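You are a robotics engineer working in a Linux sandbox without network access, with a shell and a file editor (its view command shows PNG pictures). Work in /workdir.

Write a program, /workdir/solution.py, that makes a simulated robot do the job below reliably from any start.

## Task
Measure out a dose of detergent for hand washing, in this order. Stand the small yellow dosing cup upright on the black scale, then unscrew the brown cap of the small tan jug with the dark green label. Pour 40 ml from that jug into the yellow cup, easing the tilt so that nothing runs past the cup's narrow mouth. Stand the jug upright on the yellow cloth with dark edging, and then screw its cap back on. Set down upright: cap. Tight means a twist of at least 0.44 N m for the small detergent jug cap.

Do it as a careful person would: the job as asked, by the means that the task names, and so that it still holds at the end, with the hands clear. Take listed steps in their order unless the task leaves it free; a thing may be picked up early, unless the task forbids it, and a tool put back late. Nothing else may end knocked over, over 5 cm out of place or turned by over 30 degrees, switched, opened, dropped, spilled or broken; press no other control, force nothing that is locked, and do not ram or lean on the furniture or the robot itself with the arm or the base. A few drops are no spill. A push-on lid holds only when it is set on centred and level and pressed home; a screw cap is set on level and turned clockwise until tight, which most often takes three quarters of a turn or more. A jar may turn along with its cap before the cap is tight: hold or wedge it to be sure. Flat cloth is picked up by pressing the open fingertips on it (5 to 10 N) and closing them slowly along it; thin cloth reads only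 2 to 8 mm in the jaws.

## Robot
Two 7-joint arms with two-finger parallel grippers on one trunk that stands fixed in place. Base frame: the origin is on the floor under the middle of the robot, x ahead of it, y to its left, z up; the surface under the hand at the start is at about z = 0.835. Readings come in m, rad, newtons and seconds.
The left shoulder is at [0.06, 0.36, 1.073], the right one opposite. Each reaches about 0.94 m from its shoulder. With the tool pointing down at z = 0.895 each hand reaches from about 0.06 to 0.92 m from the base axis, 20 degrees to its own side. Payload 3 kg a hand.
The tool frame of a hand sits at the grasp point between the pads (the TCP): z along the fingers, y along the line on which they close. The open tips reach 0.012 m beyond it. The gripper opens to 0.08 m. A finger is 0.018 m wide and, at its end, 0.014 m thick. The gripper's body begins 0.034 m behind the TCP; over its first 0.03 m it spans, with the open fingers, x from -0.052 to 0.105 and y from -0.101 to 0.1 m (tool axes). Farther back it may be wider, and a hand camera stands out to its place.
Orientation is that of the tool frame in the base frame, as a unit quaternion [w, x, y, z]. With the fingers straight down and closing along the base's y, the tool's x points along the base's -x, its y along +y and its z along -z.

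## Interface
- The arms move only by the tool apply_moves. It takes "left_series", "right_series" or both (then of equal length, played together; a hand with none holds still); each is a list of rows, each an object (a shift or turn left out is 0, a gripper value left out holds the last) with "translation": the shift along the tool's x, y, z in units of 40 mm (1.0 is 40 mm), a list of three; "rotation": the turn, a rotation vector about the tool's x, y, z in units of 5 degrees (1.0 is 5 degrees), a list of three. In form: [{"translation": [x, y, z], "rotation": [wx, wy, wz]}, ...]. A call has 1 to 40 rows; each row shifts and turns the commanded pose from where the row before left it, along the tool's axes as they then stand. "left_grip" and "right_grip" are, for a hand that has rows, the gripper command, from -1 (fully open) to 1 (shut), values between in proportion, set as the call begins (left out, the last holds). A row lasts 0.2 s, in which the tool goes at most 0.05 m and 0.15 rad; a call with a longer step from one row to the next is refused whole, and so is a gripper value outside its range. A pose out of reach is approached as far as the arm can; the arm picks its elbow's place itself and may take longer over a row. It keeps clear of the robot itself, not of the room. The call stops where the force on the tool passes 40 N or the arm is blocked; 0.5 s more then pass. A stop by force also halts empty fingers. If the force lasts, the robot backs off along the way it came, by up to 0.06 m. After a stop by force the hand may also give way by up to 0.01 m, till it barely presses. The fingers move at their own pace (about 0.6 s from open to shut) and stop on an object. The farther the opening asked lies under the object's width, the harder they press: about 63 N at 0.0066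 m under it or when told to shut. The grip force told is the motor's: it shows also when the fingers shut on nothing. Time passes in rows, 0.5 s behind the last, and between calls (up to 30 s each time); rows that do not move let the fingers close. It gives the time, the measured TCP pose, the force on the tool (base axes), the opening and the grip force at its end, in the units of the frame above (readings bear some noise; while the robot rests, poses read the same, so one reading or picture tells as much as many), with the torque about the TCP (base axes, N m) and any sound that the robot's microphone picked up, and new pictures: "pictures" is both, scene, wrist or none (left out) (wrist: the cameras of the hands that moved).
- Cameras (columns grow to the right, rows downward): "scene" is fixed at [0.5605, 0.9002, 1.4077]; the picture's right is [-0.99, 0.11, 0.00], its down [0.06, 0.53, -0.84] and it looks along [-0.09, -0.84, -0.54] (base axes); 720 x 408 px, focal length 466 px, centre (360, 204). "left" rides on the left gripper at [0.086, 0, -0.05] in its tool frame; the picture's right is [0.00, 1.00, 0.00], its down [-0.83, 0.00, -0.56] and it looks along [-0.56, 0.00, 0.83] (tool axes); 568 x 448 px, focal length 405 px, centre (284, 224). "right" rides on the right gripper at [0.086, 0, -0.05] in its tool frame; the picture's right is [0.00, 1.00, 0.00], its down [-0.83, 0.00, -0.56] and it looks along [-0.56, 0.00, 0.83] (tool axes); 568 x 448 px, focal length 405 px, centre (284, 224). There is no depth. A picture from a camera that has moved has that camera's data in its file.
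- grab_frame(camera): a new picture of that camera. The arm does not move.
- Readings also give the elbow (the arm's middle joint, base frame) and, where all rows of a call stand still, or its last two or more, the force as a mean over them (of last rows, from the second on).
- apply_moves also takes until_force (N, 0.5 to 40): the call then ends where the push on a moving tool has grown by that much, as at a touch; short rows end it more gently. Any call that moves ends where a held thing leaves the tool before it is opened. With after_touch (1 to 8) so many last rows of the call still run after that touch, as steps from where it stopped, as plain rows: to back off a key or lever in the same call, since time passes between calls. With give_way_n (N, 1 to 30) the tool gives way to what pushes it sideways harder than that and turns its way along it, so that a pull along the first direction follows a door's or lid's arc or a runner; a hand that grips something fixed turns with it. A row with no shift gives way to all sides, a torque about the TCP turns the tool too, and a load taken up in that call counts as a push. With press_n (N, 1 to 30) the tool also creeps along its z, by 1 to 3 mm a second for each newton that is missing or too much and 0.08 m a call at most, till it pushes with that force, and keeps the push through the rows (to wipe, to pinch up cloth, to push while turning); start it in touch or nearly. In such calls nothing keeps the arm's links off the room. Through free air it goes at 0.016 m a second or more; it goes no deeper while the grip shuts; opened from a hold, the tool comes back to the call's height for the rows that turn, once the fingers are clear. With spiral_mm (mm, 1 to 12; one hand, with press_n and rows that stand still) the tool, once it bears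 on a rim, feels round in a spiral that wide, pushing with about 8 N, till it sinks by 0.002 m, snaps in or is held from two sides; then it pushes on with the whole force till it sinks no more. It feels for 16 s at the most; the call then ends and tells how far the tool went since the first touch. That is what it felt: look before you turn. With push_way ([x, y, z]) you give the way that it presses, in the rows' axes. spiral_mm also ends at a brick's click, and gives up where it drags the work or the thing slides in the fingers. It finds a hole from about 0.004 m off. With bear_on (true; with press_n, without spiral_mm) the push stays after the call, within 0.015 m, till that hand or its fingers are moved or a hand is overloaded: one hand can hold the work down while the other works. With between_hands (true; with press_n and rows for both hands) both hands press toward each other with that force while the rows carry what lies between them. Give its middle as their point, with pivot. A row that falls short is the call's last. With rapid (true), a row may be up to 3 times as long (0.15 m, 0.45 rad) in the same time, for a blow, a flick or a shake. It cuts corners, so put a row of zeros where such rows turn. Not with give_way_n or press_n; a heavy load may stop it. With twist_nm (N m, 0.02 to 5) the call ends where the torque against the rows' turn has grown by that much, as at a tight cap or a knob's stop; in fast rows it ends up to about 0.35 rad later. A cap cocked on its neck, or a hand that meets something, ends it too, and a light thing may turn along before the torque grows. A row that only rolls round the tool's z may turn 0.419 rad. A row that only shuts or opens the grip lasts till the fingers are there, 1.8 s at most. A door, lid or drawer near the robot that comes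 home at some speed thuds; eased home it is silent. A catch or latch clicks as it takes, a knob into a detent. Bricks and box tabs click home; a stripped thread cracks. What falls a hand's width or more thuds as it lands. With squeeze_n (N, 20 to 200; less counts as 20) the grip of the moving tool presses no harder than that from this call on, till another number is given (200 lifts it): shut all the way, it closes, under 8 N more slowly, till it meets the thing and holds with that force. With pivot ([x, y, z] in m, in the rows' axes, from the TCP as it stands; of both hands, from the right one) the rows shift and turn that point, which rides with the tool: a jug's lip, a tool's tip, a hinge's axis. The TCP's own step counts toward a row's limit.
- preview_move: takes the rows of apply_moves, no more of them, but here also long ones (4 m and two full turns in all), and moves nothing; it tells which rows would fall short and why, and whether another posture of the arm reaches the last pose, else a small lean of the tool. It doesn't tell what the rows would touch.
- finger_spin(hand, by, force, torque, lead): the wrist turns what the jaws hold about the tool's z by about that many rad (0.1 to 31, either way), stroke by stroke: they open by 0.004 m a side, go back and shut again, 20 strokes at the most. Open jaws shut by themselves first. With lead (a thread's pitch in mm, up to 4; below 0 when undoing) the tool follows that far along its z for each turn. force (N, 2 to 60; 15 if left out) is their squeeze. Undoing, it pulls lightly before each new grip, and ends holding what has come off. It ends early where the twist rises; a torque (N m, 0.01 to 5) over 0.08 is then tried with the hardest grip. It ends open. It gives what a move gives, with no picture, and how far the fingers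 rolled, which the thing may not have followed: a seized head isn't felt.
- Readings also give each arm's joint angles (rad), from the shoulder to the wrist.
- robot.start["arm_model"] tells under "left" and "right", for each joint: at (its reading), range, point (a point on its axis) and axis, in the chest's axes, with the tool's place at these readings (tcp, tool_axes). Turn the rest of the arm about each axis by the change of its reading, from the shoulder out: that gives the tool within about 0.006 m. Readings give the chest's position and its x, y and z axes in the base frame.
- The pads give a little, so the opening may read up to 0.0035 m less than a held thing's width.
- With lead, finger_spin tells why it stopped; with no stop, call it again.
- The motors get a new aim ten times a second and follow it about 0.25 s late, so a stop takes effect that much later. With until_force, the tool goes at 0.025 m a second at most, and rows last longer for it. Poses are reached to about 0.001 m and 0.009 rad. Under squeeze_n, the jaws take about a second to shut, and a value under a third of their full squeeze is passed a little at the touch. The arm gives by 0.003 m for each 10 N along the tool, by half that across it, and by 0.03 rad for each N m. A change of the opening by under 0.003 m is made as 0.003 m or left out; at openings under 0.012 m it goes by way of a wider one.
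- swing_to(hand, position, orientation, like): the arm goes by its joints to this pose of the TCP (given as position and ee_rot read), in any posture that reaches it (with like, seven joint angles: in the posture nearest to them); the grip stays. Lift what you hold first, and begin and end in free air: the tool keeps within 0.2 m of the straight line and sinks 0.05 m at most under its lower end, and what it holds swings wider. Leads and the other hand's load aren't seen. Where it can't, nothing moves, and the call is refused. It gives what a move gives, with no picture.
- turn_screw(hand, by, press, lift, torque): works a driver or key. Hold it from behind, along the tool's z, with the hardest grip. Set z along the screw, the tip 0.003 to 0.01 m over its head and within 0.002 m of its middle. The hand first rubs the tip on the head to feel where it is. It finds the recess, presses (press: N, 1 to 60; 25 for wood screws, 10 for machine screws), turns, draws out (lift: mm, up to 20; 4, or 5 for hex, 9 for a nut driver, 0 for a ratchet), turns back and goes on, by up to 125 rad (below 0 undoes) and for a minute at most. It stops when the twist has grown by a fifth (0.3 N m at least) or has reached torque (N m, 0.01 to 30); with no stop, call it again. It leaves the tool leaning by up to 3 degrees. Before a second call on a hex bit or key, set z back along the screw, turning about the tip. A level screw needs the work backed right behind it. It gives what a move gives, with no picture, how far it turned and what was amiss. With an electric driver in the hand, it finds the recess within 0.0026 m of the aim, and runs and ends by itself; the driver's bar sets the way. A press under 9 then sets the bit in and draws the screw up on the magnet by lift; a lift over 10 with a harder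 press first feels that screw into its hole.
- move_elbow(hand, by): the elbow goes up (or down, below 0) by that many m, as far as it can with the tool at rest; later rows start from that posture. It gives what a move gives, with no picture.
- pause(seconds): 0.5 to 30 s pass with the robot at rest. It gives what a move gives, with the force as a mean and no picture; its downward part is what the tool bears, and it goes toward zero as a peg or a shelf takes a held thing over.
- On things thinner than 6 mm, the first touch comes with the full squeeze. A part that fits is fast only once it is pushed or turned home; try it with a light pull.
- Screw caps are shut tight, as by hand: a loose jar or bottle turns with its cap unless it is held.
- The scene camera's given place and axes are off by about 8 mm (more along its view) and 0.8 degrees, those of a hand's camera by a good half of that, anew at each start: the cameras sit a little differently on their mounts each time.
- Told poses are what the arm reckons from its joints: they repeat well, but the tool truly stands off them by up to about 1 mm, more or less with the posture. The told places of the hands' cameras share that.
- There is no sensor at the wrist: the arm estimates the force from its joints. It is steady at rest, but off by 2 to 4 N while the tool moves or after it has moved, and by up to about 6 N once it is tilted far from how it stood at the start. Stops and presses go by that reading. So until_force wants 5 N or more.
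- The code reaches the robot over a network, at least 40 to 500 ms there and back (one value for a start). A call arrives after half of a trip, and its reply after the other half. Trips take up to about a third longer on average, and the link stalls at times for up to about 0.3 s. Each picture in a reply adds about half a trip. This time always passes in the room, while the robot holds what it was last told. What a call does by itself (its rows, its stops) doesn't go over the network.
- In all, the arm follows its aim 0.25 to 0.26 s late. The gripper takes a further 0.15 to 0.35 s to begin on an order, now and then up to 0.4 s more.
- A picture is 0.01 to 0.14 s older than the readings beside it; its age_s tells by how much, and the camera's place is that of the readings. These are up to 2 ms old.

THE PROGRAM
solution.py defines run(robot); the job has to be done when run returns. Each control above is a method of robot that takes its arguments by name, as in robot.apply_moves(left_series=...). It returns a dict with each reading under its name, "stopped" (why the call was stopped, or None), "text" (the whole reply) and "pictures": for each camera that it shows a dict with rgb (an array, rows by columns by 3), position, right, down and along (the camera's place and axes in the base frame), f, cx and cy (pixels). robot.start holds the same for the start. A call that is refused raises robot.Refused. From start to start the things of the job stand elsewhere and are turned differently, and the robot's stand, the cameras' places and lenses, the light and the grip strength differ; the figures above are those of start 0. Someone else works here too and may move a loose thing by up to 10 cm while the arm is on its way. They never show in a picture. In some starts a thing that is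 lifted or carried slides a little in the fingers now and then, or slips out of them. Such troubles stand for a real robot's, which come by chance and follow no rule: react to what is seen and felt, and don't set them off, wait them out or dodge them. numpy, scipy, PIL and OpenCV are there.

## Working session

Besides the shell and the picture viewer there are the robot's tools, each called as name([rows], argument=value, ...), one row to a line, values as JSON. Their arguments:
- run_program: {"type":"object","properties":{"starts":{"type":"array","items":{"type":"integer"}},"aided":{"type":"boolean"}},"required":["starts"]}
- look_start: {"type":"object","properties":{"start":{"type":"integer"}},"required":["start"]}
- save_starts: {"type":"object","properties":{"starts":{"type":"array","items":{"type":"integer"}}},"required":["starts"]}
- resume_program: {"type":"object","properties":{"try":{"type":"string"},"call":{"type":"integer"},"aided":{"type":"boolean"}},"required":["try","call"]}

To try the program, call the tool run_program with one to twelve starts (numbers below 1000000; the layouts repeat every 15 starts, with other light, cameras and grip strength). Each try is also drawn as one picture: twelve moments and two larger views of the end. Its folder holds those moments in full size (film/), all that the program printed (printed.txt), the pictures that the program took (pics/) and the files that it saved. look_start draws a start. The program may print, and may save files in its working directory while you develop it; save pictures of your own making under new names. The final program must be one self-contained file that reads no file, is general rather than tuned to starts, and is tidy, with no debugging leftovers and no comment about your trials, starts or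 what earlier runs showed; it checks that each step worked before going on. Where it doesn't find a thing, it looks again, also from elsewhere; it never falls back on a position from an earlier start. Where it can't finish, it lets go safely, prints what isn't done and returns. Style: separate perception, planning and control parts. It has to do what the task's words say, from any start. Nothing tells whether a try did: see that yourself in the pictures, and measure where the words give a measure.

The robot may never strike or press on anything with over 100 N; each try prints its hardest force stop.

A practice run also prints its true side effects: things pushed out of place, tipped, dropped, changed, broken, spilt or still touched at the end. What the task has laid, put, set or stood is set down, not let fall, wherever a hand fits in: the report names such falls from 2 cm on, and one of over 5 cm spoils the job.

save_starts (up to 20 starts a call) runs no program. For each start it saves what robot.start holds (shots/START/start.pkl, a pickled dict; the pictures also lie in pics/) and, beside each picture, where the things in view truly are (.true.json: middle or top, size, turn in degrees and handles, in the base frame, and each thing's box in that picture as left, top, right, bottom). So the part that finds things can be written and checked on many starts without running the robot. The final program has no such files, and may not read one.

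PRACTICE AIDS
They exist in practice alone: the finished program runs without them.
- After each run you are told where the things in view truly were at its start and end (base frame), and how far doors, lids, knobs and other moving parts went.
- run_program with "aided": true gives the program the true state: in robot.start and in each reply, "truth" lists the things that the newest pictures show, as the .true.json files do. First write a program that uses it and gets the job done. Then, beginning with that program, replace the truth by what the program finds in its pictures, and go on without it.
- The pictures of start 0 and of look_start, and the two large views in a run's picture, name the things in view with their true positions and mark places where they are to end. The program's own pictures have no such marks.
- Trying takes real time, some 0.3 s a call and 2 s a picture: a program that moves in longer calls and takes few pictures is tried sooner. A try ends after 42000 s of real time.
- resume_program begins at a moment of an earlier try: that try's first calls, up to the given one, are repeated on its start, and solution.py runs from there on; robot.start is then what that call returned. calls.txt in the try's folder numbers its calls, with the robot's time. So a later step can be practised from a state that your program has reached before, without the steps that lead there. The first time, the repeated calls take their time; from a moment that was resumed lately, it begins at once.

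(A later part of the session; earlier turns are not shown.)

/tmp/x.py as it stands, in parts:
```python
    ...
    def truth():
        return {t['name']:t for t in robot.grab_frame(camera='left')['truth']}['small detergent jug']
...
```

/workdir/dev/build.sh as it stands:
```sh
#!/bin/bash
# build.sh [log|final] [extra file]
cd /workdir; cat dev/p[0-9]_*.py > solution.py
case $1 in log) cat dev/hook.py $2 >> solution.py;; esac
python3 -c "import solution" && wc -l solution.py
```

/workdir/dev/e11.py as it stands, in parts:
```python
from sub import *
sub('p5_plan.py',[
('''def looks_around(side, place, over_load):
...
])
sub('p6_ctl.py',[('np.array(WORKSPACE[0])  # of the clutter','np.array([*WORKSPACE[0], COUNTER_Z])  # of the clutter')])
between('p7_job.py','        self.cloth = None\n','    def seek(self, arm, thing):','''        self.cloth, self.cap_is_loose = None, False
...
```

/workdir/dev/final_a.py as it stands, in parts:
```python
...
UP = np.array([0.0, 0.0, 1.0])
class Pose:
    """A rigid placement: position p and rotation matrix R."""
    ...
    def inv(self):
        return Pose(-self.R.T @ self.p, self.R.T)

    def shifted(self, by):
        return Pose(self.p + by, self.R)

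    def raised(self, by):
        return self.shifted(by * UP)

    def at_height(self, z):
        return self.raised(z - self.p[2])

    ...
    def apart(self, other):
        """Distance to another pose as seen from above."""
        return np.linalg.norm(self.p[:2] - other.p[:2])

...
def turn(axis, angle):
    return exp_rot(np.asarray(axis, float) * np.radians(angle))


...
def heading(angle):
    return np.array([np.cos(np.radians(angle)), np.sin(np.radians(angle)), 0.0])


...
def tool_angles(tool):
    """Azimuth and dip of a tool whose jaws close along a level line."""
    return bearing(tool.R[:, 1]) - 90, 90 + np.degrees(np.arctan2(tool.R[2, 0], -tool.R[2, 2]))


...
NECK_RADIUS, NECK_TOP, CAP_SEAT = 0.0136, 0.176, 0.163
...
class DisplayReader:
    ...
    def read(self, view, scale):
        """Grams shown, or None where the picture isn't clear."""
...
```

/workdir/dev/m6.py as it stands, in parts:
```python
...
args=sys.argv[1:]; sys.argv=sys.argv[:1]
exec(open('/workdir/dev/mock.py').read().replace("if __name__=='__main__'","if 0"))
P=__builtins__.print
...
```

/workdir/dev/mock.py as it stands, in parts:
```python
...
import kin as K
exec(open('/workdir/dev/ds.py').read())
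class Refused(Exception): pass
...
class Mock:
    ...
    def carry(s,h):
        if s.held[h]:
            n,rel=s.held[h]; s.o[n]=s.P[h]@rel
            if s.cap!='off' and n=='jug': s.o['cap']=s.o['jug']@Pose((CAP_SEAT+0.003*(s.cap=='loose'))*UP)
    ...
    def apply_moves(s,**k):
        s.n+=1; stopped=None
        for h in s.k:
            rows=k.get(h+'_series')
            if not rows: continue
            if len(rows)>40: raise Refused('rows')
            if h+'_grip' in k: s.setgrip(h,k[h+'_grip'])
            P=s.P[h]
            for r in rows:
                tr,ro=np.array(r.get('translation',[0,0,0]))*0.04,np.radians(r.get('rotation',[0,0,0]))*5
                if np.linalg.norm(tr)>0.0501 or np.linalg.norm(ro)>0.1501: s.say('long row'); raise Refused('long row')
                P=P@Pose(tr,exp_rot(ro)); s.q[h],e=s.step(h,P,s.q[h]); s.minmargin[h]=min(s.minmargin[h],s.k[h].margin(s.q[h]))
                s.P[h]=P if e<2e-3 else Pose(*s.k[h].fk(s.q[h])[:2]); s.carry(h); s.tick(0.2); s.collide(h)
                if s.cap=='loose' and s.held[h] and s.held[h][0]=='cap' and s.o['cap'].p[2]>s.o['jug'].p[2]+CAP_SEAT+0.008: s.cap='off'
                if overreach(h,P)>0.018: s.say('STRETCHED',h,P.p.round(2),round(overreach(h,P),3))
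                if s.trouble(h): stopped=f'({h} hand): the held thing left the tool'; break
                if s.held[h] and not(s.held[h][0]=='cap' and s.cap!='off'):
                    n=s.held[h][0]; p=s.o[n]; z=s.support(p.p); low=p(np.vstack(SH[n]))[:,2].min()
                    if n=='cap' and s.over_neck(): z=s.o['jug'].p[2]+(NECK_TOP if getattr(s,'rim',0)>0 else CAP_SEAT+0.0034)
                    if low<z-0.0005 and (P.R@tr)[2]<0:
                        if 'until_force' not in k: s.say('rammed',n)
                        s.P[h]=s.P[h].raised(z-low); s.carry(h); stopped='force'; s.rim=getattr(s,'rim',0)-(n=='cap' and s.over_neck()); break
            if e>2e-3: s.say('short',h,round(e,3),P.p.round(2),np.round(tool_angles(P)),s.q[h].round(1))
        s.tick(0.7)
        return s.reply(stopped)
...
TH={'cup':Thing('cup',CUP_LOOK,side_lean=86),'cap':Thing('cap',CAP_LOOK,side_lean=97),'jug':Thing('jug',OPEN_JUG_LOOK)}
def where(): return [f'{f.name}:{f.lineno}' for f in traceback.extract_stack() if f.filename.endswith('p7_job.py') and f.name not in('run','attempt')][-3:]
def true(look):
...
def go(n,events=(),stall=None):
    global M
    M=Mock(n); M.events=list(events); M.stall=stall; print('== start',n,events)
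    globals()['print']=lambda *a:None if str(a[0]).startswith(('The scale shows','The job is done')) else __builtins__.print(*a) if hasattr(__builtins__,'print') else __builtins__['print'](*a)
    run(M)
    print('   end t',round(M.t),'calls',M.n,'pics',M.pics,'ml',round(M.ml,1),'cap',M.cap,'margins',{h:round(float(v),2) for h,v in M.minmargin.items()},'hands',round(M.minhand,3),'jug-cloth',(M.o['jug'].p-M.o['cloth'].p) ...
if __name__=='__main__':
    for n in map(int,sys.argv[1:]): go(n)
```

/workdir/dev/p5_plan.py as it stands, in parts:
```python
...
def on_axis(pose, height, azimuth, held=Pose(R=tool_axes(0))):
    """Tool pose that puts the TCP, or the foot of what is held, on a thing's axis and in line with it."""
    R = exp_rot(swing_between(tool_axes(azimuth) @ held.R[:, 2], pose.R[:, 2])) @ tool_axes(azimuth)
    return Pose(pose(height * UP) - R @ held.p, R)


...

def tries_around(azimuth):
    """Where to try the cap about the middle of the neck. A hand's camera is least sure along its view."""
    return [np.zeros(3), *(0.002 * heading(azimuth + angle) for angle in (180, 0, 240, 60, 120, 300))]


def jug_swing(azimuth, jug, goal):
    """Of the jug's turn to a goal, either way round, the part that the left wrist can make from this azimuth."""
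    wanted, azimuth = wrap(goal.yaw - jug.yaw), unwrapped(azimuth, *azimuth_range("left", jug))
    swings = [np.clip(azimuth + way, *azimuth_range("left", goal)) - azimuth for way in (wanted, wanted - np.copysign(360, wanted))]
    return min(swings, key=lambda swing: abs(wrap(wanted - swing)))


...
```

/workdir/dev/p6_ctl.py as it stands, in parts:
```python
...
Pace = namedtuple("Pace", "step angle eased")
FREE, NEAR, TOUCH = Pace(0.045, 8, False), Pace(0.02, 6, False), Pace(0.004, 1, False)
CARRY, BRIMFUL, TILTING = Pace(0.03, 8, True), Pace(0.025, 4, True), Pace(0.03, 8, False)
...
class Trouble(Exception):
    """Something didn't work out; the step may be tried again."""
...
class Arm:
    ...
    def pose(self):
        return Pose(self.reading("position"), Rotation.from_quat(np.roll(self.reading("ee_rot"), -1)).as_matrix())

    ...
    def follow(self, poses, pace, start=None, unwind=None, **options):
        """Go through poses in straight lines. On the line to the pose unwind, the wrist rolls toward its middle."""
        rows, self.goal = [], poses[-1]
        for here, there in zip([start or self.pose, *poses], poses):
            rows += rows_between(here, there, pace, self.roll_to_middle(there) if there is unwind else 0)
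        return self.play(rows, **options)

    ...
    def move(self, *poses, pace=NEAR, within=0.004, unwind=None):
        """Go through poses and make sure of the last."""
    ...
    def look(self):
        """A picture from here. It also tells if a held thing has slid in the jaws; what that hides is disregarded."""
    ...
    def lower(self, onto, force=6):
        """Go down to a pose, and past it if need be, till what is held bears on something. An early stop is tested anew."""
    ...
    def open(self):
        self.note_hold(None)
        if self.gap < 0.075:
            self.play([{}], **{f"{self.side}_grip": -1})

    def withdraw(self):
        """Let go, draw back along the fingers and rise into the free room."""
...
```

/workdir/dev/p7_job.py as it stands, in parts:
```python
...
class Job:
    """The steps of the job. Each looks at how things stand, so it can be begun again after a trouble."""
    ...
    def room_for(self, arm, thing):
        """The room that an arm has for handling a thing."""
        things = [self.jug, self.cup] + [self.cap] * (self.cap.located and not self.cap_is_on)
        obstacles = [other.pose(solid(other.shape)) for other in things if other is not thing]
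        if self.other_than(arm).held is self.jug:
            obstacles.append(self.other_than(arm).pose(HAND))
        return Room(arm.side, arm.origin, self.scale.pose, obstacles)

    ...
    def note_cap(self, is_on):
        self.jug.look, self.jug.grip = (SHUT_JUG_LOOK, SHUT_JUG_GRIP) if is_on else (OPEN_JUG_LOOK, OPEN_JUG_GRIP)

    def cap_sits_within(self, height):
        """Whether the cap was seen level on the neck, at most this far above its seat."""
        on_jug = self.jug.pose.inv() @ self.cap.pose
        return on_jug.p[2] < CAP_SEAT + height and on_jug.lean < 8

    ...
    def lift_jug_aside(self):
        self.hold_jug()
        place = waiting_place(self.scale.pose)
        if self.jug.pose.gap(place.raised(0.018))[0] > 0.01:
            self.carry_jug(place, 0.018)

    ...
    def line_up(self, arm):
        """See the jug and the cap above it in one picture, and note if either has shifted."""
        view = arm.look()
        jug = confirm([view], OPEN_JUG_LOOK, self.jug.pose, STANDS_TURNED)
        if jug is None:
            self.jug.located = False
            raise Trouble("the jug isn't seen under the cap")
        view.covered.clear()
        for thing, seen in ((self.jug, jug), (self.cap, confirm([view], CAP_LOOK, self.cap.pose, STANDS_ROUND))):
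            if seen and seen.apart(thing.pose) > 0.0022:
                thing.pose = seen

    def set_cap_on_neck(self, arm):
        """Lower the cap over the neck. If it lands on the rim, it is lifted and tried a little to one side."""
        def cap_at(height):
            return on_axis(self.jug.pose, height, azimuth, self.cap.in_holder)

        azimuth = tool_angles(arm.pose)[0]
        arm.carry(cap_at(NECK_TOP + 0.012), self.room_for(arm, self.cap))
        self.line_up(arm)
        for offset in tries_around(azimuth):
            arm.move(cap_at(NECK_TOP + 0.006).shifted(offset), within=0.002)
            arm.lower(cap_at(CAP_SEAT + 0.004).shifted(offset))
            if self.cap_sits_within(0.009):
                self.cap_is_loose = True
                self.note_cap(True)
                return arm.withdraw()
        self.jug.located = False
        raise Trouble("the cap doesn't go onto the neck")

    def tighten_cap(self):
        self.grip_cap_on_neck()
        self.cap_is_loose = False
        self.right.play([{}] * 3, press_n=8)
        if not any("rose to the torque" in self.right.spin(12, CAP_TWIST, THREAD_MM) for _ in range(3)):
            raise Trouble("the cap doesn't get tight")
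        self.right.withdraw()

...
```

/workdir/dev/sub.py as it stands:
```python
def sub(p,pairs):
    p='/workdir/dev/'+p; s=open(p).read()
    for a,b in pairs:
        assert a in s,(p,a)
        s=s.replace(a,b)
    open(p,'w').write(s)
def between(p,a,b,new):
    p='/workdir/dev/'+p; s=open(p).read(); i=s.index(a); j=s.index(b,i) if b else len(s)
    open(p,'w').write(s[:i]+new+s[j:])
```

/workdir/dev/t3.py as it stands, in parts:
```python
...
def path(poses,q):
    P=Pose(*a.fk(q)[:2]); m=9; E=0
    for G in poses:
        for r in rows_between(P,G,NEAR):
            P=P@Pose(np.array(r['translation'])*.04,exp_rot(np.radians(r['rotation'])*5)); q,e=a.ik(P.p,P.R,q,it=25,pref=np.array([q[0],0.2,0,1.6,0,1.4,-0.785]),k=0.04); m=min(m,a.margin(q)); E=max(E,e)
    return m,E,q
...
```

View /workdir/view/a.png

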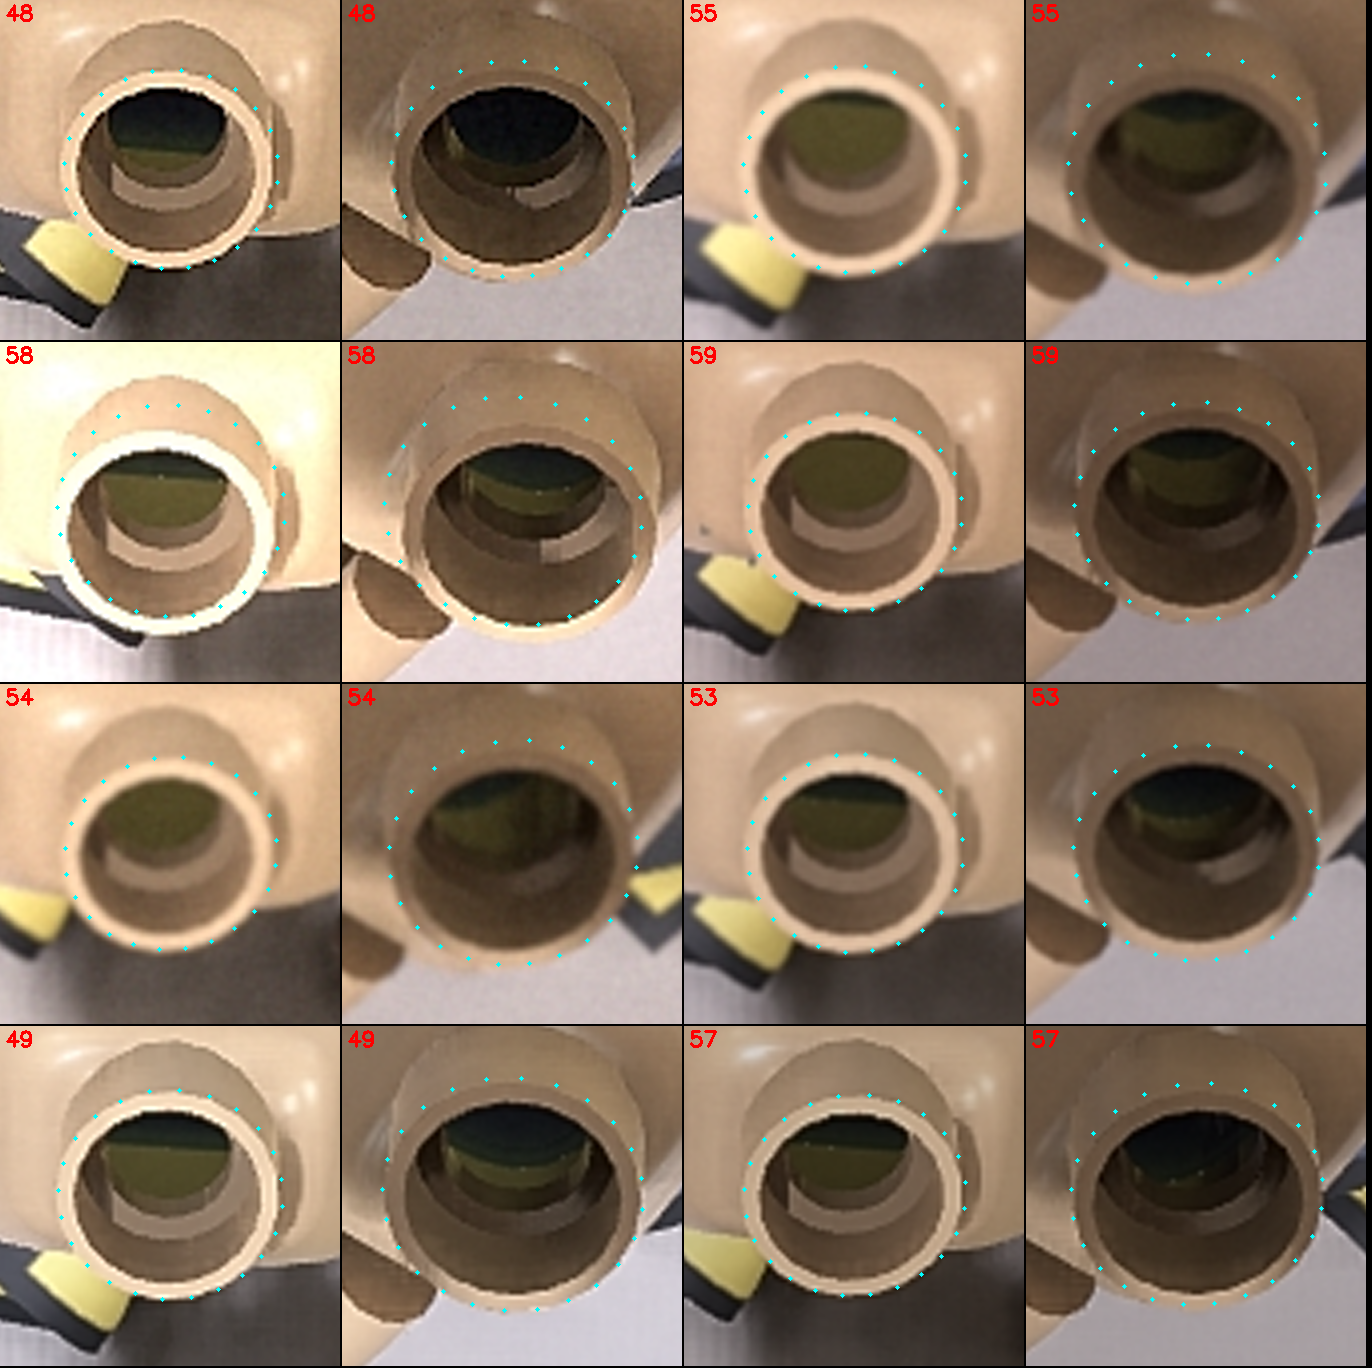

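```bash
cd /workdir/dev; python3 - <<'EOF'
from sub import *
between('p5_plan.py','def tries_around(azimuth):','def jug_swing(azimuth','''def hooking_poses(on_rim, way):
    """Poses that bring the cap over a neck that is some millimetres off: tipped, hooked behind the rim, drawn across and levelled."""
    stations = ((0.007, 0.01, 18), (0.007, 0.001, 18), (-0.0045, 0.001, 18), (-0.0045, -0.004, 0), (0, -0.005, 0))
    return [Pose(on_rim.p + ahead * way + up * UP, turn(np.cross(UP, way), tip) @ on_rim.R) for ahead, up, tip in stations]


''')
sub('p6_ctl.py',[("FREE, NEAR, TOUCH = Pace(0.045, 8, False), Pace(0.02, 6, False), Pace(0.004, 1, False)","FREE, NEAR = Pace(0.045, 8, False), Pace(0.02, 6, False)\nTOUCH, HOOKING = Pace(0.004, 1, False), Pace(0.003, 3, False)")])
sub('p7_job.py',[("seen.apart(thing.pose) > 0.0022","seen.apart(thing.pose) > 0.0035")])
between('p7_job.py','    def set_cap_on_neck(self, arm):','    def tighten_cap(self):','''    def slip_cap_over_neck(self, arm):
        """Lower the cap from just over the neck; if it lands on the rim, hook it on, from one side after another. Gives whether it is on."""
        cap, azimuth = self.cap, tool_angles(arm.pose)[0]
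        seated = on_axis(self.jug.pose, CAP_SEAT + 0.002, azimuth, cap.in_holder)
        arm.move(on_axis(self.jug.pose, NECK_TOP + 0.006, azimuth, cap.in_holder), within=0.002)
        arm.lower(seated)
        on_rim = (seated @ cap.in_holder).at_height(cap.pose.p[2])
        for side in (180, 90, 270):
            if self.cap_sits_within(0.006):
                break
            way = [pose @ cap.in_holder.inv() for pose in hooking_poses(on_rim, heading(azimuth + side))]
            if arm.follow(way, HOOKING, until_force=15):
                arm.move(arm.pose.raised(0.015))
            else:
                arm.lower(seated)
        return self.cap_sits_within(0.006)

    def set_cap_on_neck(self, arm):
        above = on_axis(self.jug.pose, NECK_TOP + 0.012, tool_angles(arm.pose)[0], self.cap.in_holder)
        arm.carry(above, self.room_for(arm, self.cap))
        self.line_up(arm)
        if not self.slip_cap_over_neck(arm):
            self.jug.located = False
            raise Trouble("the cap doesn't go onto the neck")
        self.cap_is_loose = True
        self.note_cap(True)
        arm.withdraw()

''')
EOF
cat > x7.py <<'EOF'


# ---- dev harness: no pour; seating trials with known offsets (aided)
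def _nopour(self): self.lift_jug_aside()
Job.pour=_nopour
_TRIALS=[('own',0,0),('hook',0,0),('hook',4,0),('hook',-4,0),('hook',0,3),('hook',0,-3),('hook',3,3),('hook',-3,-3),('hook',-3,3),('hook',3,-3),('side',3,0),('side',-3,3),
         ('line',0,0),('hook',0,4.5),('hook',0,-4.5),('hook',6,0),('hook',-6,0)]
_slip=Job.slip_cap_over_neck
def _truth(self,arm):
    arm.look(); j,c=_R.truth['small detergent jug'],_R.truth['small detergent jug cap']
    return np.array(j['centre'])-0.018*heading(j['yaw'])+[-.0008,.0012,0],np.array(c['centre']),j['tilt'],c['tilt']
def _trials(self,arm):
    cap=self.cap; az=tool_angles(arm.pose)[0]; Rz=turn(UP,az); own=self.jug.pose; rimz=own.p[2]+NECK_TOP-0.002
    while _TRIALS:
        kind,dx,dy=_TRIALS.pop(0)
        arm.move(on_axis(self.jug.pose,NECK_TOP+0.012,az,cap.in_holder)); n,c,jt,ct=_truth(self,arm)
        delta=cap.pose(0.021*UP)-c; best=own.shifted([*((n+delta)-own(NECK_TOP*UP))[:2],0])
        if kind=='own': print('own error (tool axes)',(Rz.T@(own.p-best.p)*1e3).round(1),'cap est-true',(Rz.T@delta*1e3).round(1),'az',round(az))
        self.jug.pose=own if kind=='own' else best.shifted(Rz@[dx/1e3,dy/1e3,0]); n0=_R.n
        seated=on_axis(self.jug.pose,CAP_SEAT+0.002,az,cap.in_holder)
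        if kind=='own': ok=_slip(self,arm)
        elif kind=='line':
            out=[]
            for a,b in [(k,0) for k in(-3,-2,-1,0,1,2,3)]+[(0,k) for k in(-3,-2,-1,1,2,3)]:
                J=best.shifted(Rz@[a/1e3,b/1e3,0]); arm.move(on_axis(J,NECK_TOP+0.006,az,cap.in_holder),within=0.002); arm.lower(on_axis(J,CAP_SEAT+0.002,az,cap.in_holder))
                q=Rz.T@(cap.pose.p-best(NECK_TOP*UP))*1e3; out.append(f'{a},{b}:({q[0]:.1f},{q[1]:.1f},{q[2]:.0f})')
                arm.move(arm.pose.raised(0.016))
            print(' '.join(out)); continue
        else:
            on_rim=(seated@cap.in_holder).at_height(rimz)
            st=arm.follow([p@cap.in_holder.inv() for p in hooking_poses(on_rim,heading(az+(180 if kind=='hook' else 90)))],HOOKING,until_force=15)
            if not st: arm.lower(seated)
            ok=self.cap_sits_within(0.006) and not st
        print(kind,dx,dy,'OK' if ok else 'FAIL','calls',_R.n-n0,'depth',round((cap.pose.p[2]-rimz)*1e3,1),'jug',n[:2].round(3),jt,'cap tilt',ct,(Rz.T@delta*1e3).round(),flush=True)
        arm.move(arm.pose.raised(0.018))
    self.line_up(arm)
    return _slip(self,arm)
Job.slip_cap_over_neck=_trials
Job.check_result=lambda self:None
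EOF
./build.sh log dev/x7.py; cat > /tmp/m7.py <<'EOF'
import sys; sys.path.insert(0,'/workdir/dev')
exec(open('/workdir/dev/mock.py').read().replace("if __name__=='__main__'","if 0"))
_am=Mock.apply_moves
def am(s,**k):
    if k.get('until_force')==15: s.rim=0
    return _am(s,**k)
Mock.apply_moves=am
if len(sys.argv)>1:
    class _R:
        n=0; truth={}
    exec(open('/workdir/dev/x7.py').read())
    def _truth(self,arm): return M.o['jug'](0.088*UP),M.o['cap'](0.021*UP),1,1
for n in (3,10):
    Mock.rim=2; go(n)
EOF
OMP_NUM_THREADS=1 python3 /tmp/m7.py > /tmp/f1.txt 2>&1 & OMP_NUM_THREADS=1 python3 /tmp/m7.py x 2>&1 | cut -c1-200 | head -30; wait; cat /tmp/f1.txt
```

```text
1978 solution.py
Traceback (most recent call last):
  File "/tmp/m7.py", line 14, in <module>
    Mock.rim=2; go(n)
                ~~^^^
  File "<string>", line 169, in go
  File "<string>", line 11, in __init__
  File "<string>", line 26, in start_poses
TypeError: _truth() missing 1 required positional argument: 'arm'
== start 3 ()
   end t 435 calls 178 pics 126 ml 38.9 cap tight margins {'left': 0.54, 'right': 0.45} hands 0.024 jug-cloth [-0.015 -0.001  0.012] cup [-0.  0.  0.] 0
== start 10 ()
   end t 433 calls 178 pics 126 ml 38.9 cap tight margins {'left': 0.43, 'right': 0.45} hands 0.024 jug-cloth [-0.015 -0.001  0.012] cup [0. 0. 0.] 0
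```

```bash
cd /workdir; ls; ls dev; wc -l dev/p*.py; cat dev/x7.py; cat dev/build.sh
```

```text
dev
pics
runs
shots
solution.py
start0
view
build.sh
c1.py
cal.py
ds.py
e1.py
e10.py
e11.py
e2.py
e3.py
e4.py
e5.py
e6.py
e7.py
e8.py
e9.py
el.py
ev1.py
ev2.py
ev3.py
ev4.py
ev5.py
ev6.py
final_a.py
flt.py
geo.py
glyph.py
glyph2.py
glyph3.py
hook.py
k1.py
k2.py
k3.py
kin.py
lg.py
lib0.py
m2.py
m3.py
m4.py
m5.py
m6.py
mock.py
mont.py
o1.py
old8
old_p5.txt
old_p6.txt
p0_geo.py
p1_things.py
p2_view.py
p3_find.py
p4_read.py
p5_plan.py
p6_ctl.py
p7_job.py
rd.py
replay.json
shape.py
shape2.py
sl.py
sub.py
t1.py
t10.py
t11.py
t12.py
t13.py
t14.py
t15.py
t16.py
t17.py
t18.py
t19.py
t2.py
t20.py
t21.py
t22.py
t3.py
t4.py
t5.py
t6.py
t7.py
t8.py
t9.py
tab.py
v1.py
v2.py
viz.py
w1.py
w2.py
w3.py
x1.py
x2.py
x3.py
x4.py
x5.py
x6.py
x7.py
  122 dev/p0_geo.py
  120 dev/p1_things.py
  158 dev/p2_view.py
  185 dev/p3_find.py
   89 dev/p4_read.py
  441 dev/p5_plan.py
  195 dev/p6_ctl.py
  561 dev/p7_job.py
 1871 total


# ---- dev harness: no pour; seating trials with known offsets (aided)
def _nopour(self): self.lift_jug_aside()
Job.pour=_nopour
_TRIALS=[('own',0,0),('hook',0,0),('hook',4,0),('hook',-4,0),('hook',0,3),('hook',0,-3),('hook',3,3),('hook',-3,-3),('hook',-3,3),('hook',3,-3),('side',3,0),('side',-3,3),
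         ('line',0,0),('hook',0,4.5),('hook',0,-4.5),('hook',6,0),('hook',-6,0)]
_slip=Job.slip_cap_over_neck
def _truth(self,arm):
    arm.look(); j,c=_R.truth['small detergent jug'],_R.truth['small detergent jug cap']
    return np.array(j['centre'])-0.018*heading(j['yaw'])+[-.0008,.0012,0],np.array(c['centre']),j['tilt'],c['tilt']
def _trials(self,arm):
    cap=self.cap; az=tool_angles(arm.pose)[0]; Rz=turn(UP,az); own=self.jug.pose; rimz=own.p[2]+NECK_TOP-0.002
    while _TRIALS:
        kind,dx,dy=_TRIALS.pop(0)
        arm.move(on_axis(self.jug.pose,NECK_TOP+0.012,az,cap.in_holder)); n,c,jt,ct=_truth(self,arm)
        delta=cap.pose(0.021*UP)-c; best=own.shifted([*((n+delta)-own(NECK_TOP*UP))[:2],0])
        if kind=='own': print('own error (tool axes)',(Rz.T@(own.p-best.p)*1e3).round(1),'cap est-true',(Rz.T@delta*1e3).round(1),'az',round(az))
        self.jug.pose=own if kind=='own' else best.shifted(Rz@[dx/1e3,dy/1e3,0]); n0=_R.n
        seated=on_axis(self.jug.pose,CAP_SEAT+0.002,az,cap.in_holder)
        if kind=='own': ok=_slip(self,arm)
        elif kind=='line':
            out=[]
            for a,b in [(k,0) for k in(-3,-2,-1,0,1,2,3)]+[(0,k) for k in(-3,-2,-1,1,2,3)]:
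                J=best.shifted(Rz@[a/1e3,b/1e3,0]); arm.move(on_axis(J,NECK_TOP+0.006,az,cap.in_holder),within=0.002); arm.lower(on_axis(J,CAP_SEAT+0.002,az,cap.in_holder))
                q=Rz.T@(cap.pose.p-best(NECK_TOP*UP))*1e3; out.append(f'{a},{b}:({q[0]:.1f},{q[1]:.1f},{q[2]:.0f})')
                arm.move(arm.pose.raised(0.016))
            print(' '.join(out)); continue
        else:
            on_rim=(seated@cap.in_holder).at_height(rimz)
            st=arm.follow([p@cap.in_holder.inv() for p in hooking_poses(on_rim,heading(az+(180 if kind=='hook' else 90)))],HOOKING,until_force=15)
            if not st: arm.lower(seated)
            ok=self.cap_sits_within(0.006) and not st
        print(kind,dx,dy,'OK' if ok else 'FAIL','calls',_R.n-n0,'depth',round((cap.pose.p[2]-rimz)*1e3,1),'jug',n[:2].round(3),jt,'cap tilt',ct,(Rz.T@delta*1e3).round(),flush=True)
        arm.move(arm.pose.raised(0.018))
    self.line_up(arm)
    return _slip(self,arm)
Job.slip_cap_over_neck=_trials
Job.check_result=lambda self:None
#!/bin/bash
# build.sh [log|final] [extra file]
cd /workdir; cat dev/p[0-9]_*.py > solution.py
case $1 in log) cat dev/hook.py $2 >> solution.py;; esac
python3 -c "import solution" && wc -l solution.py
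```

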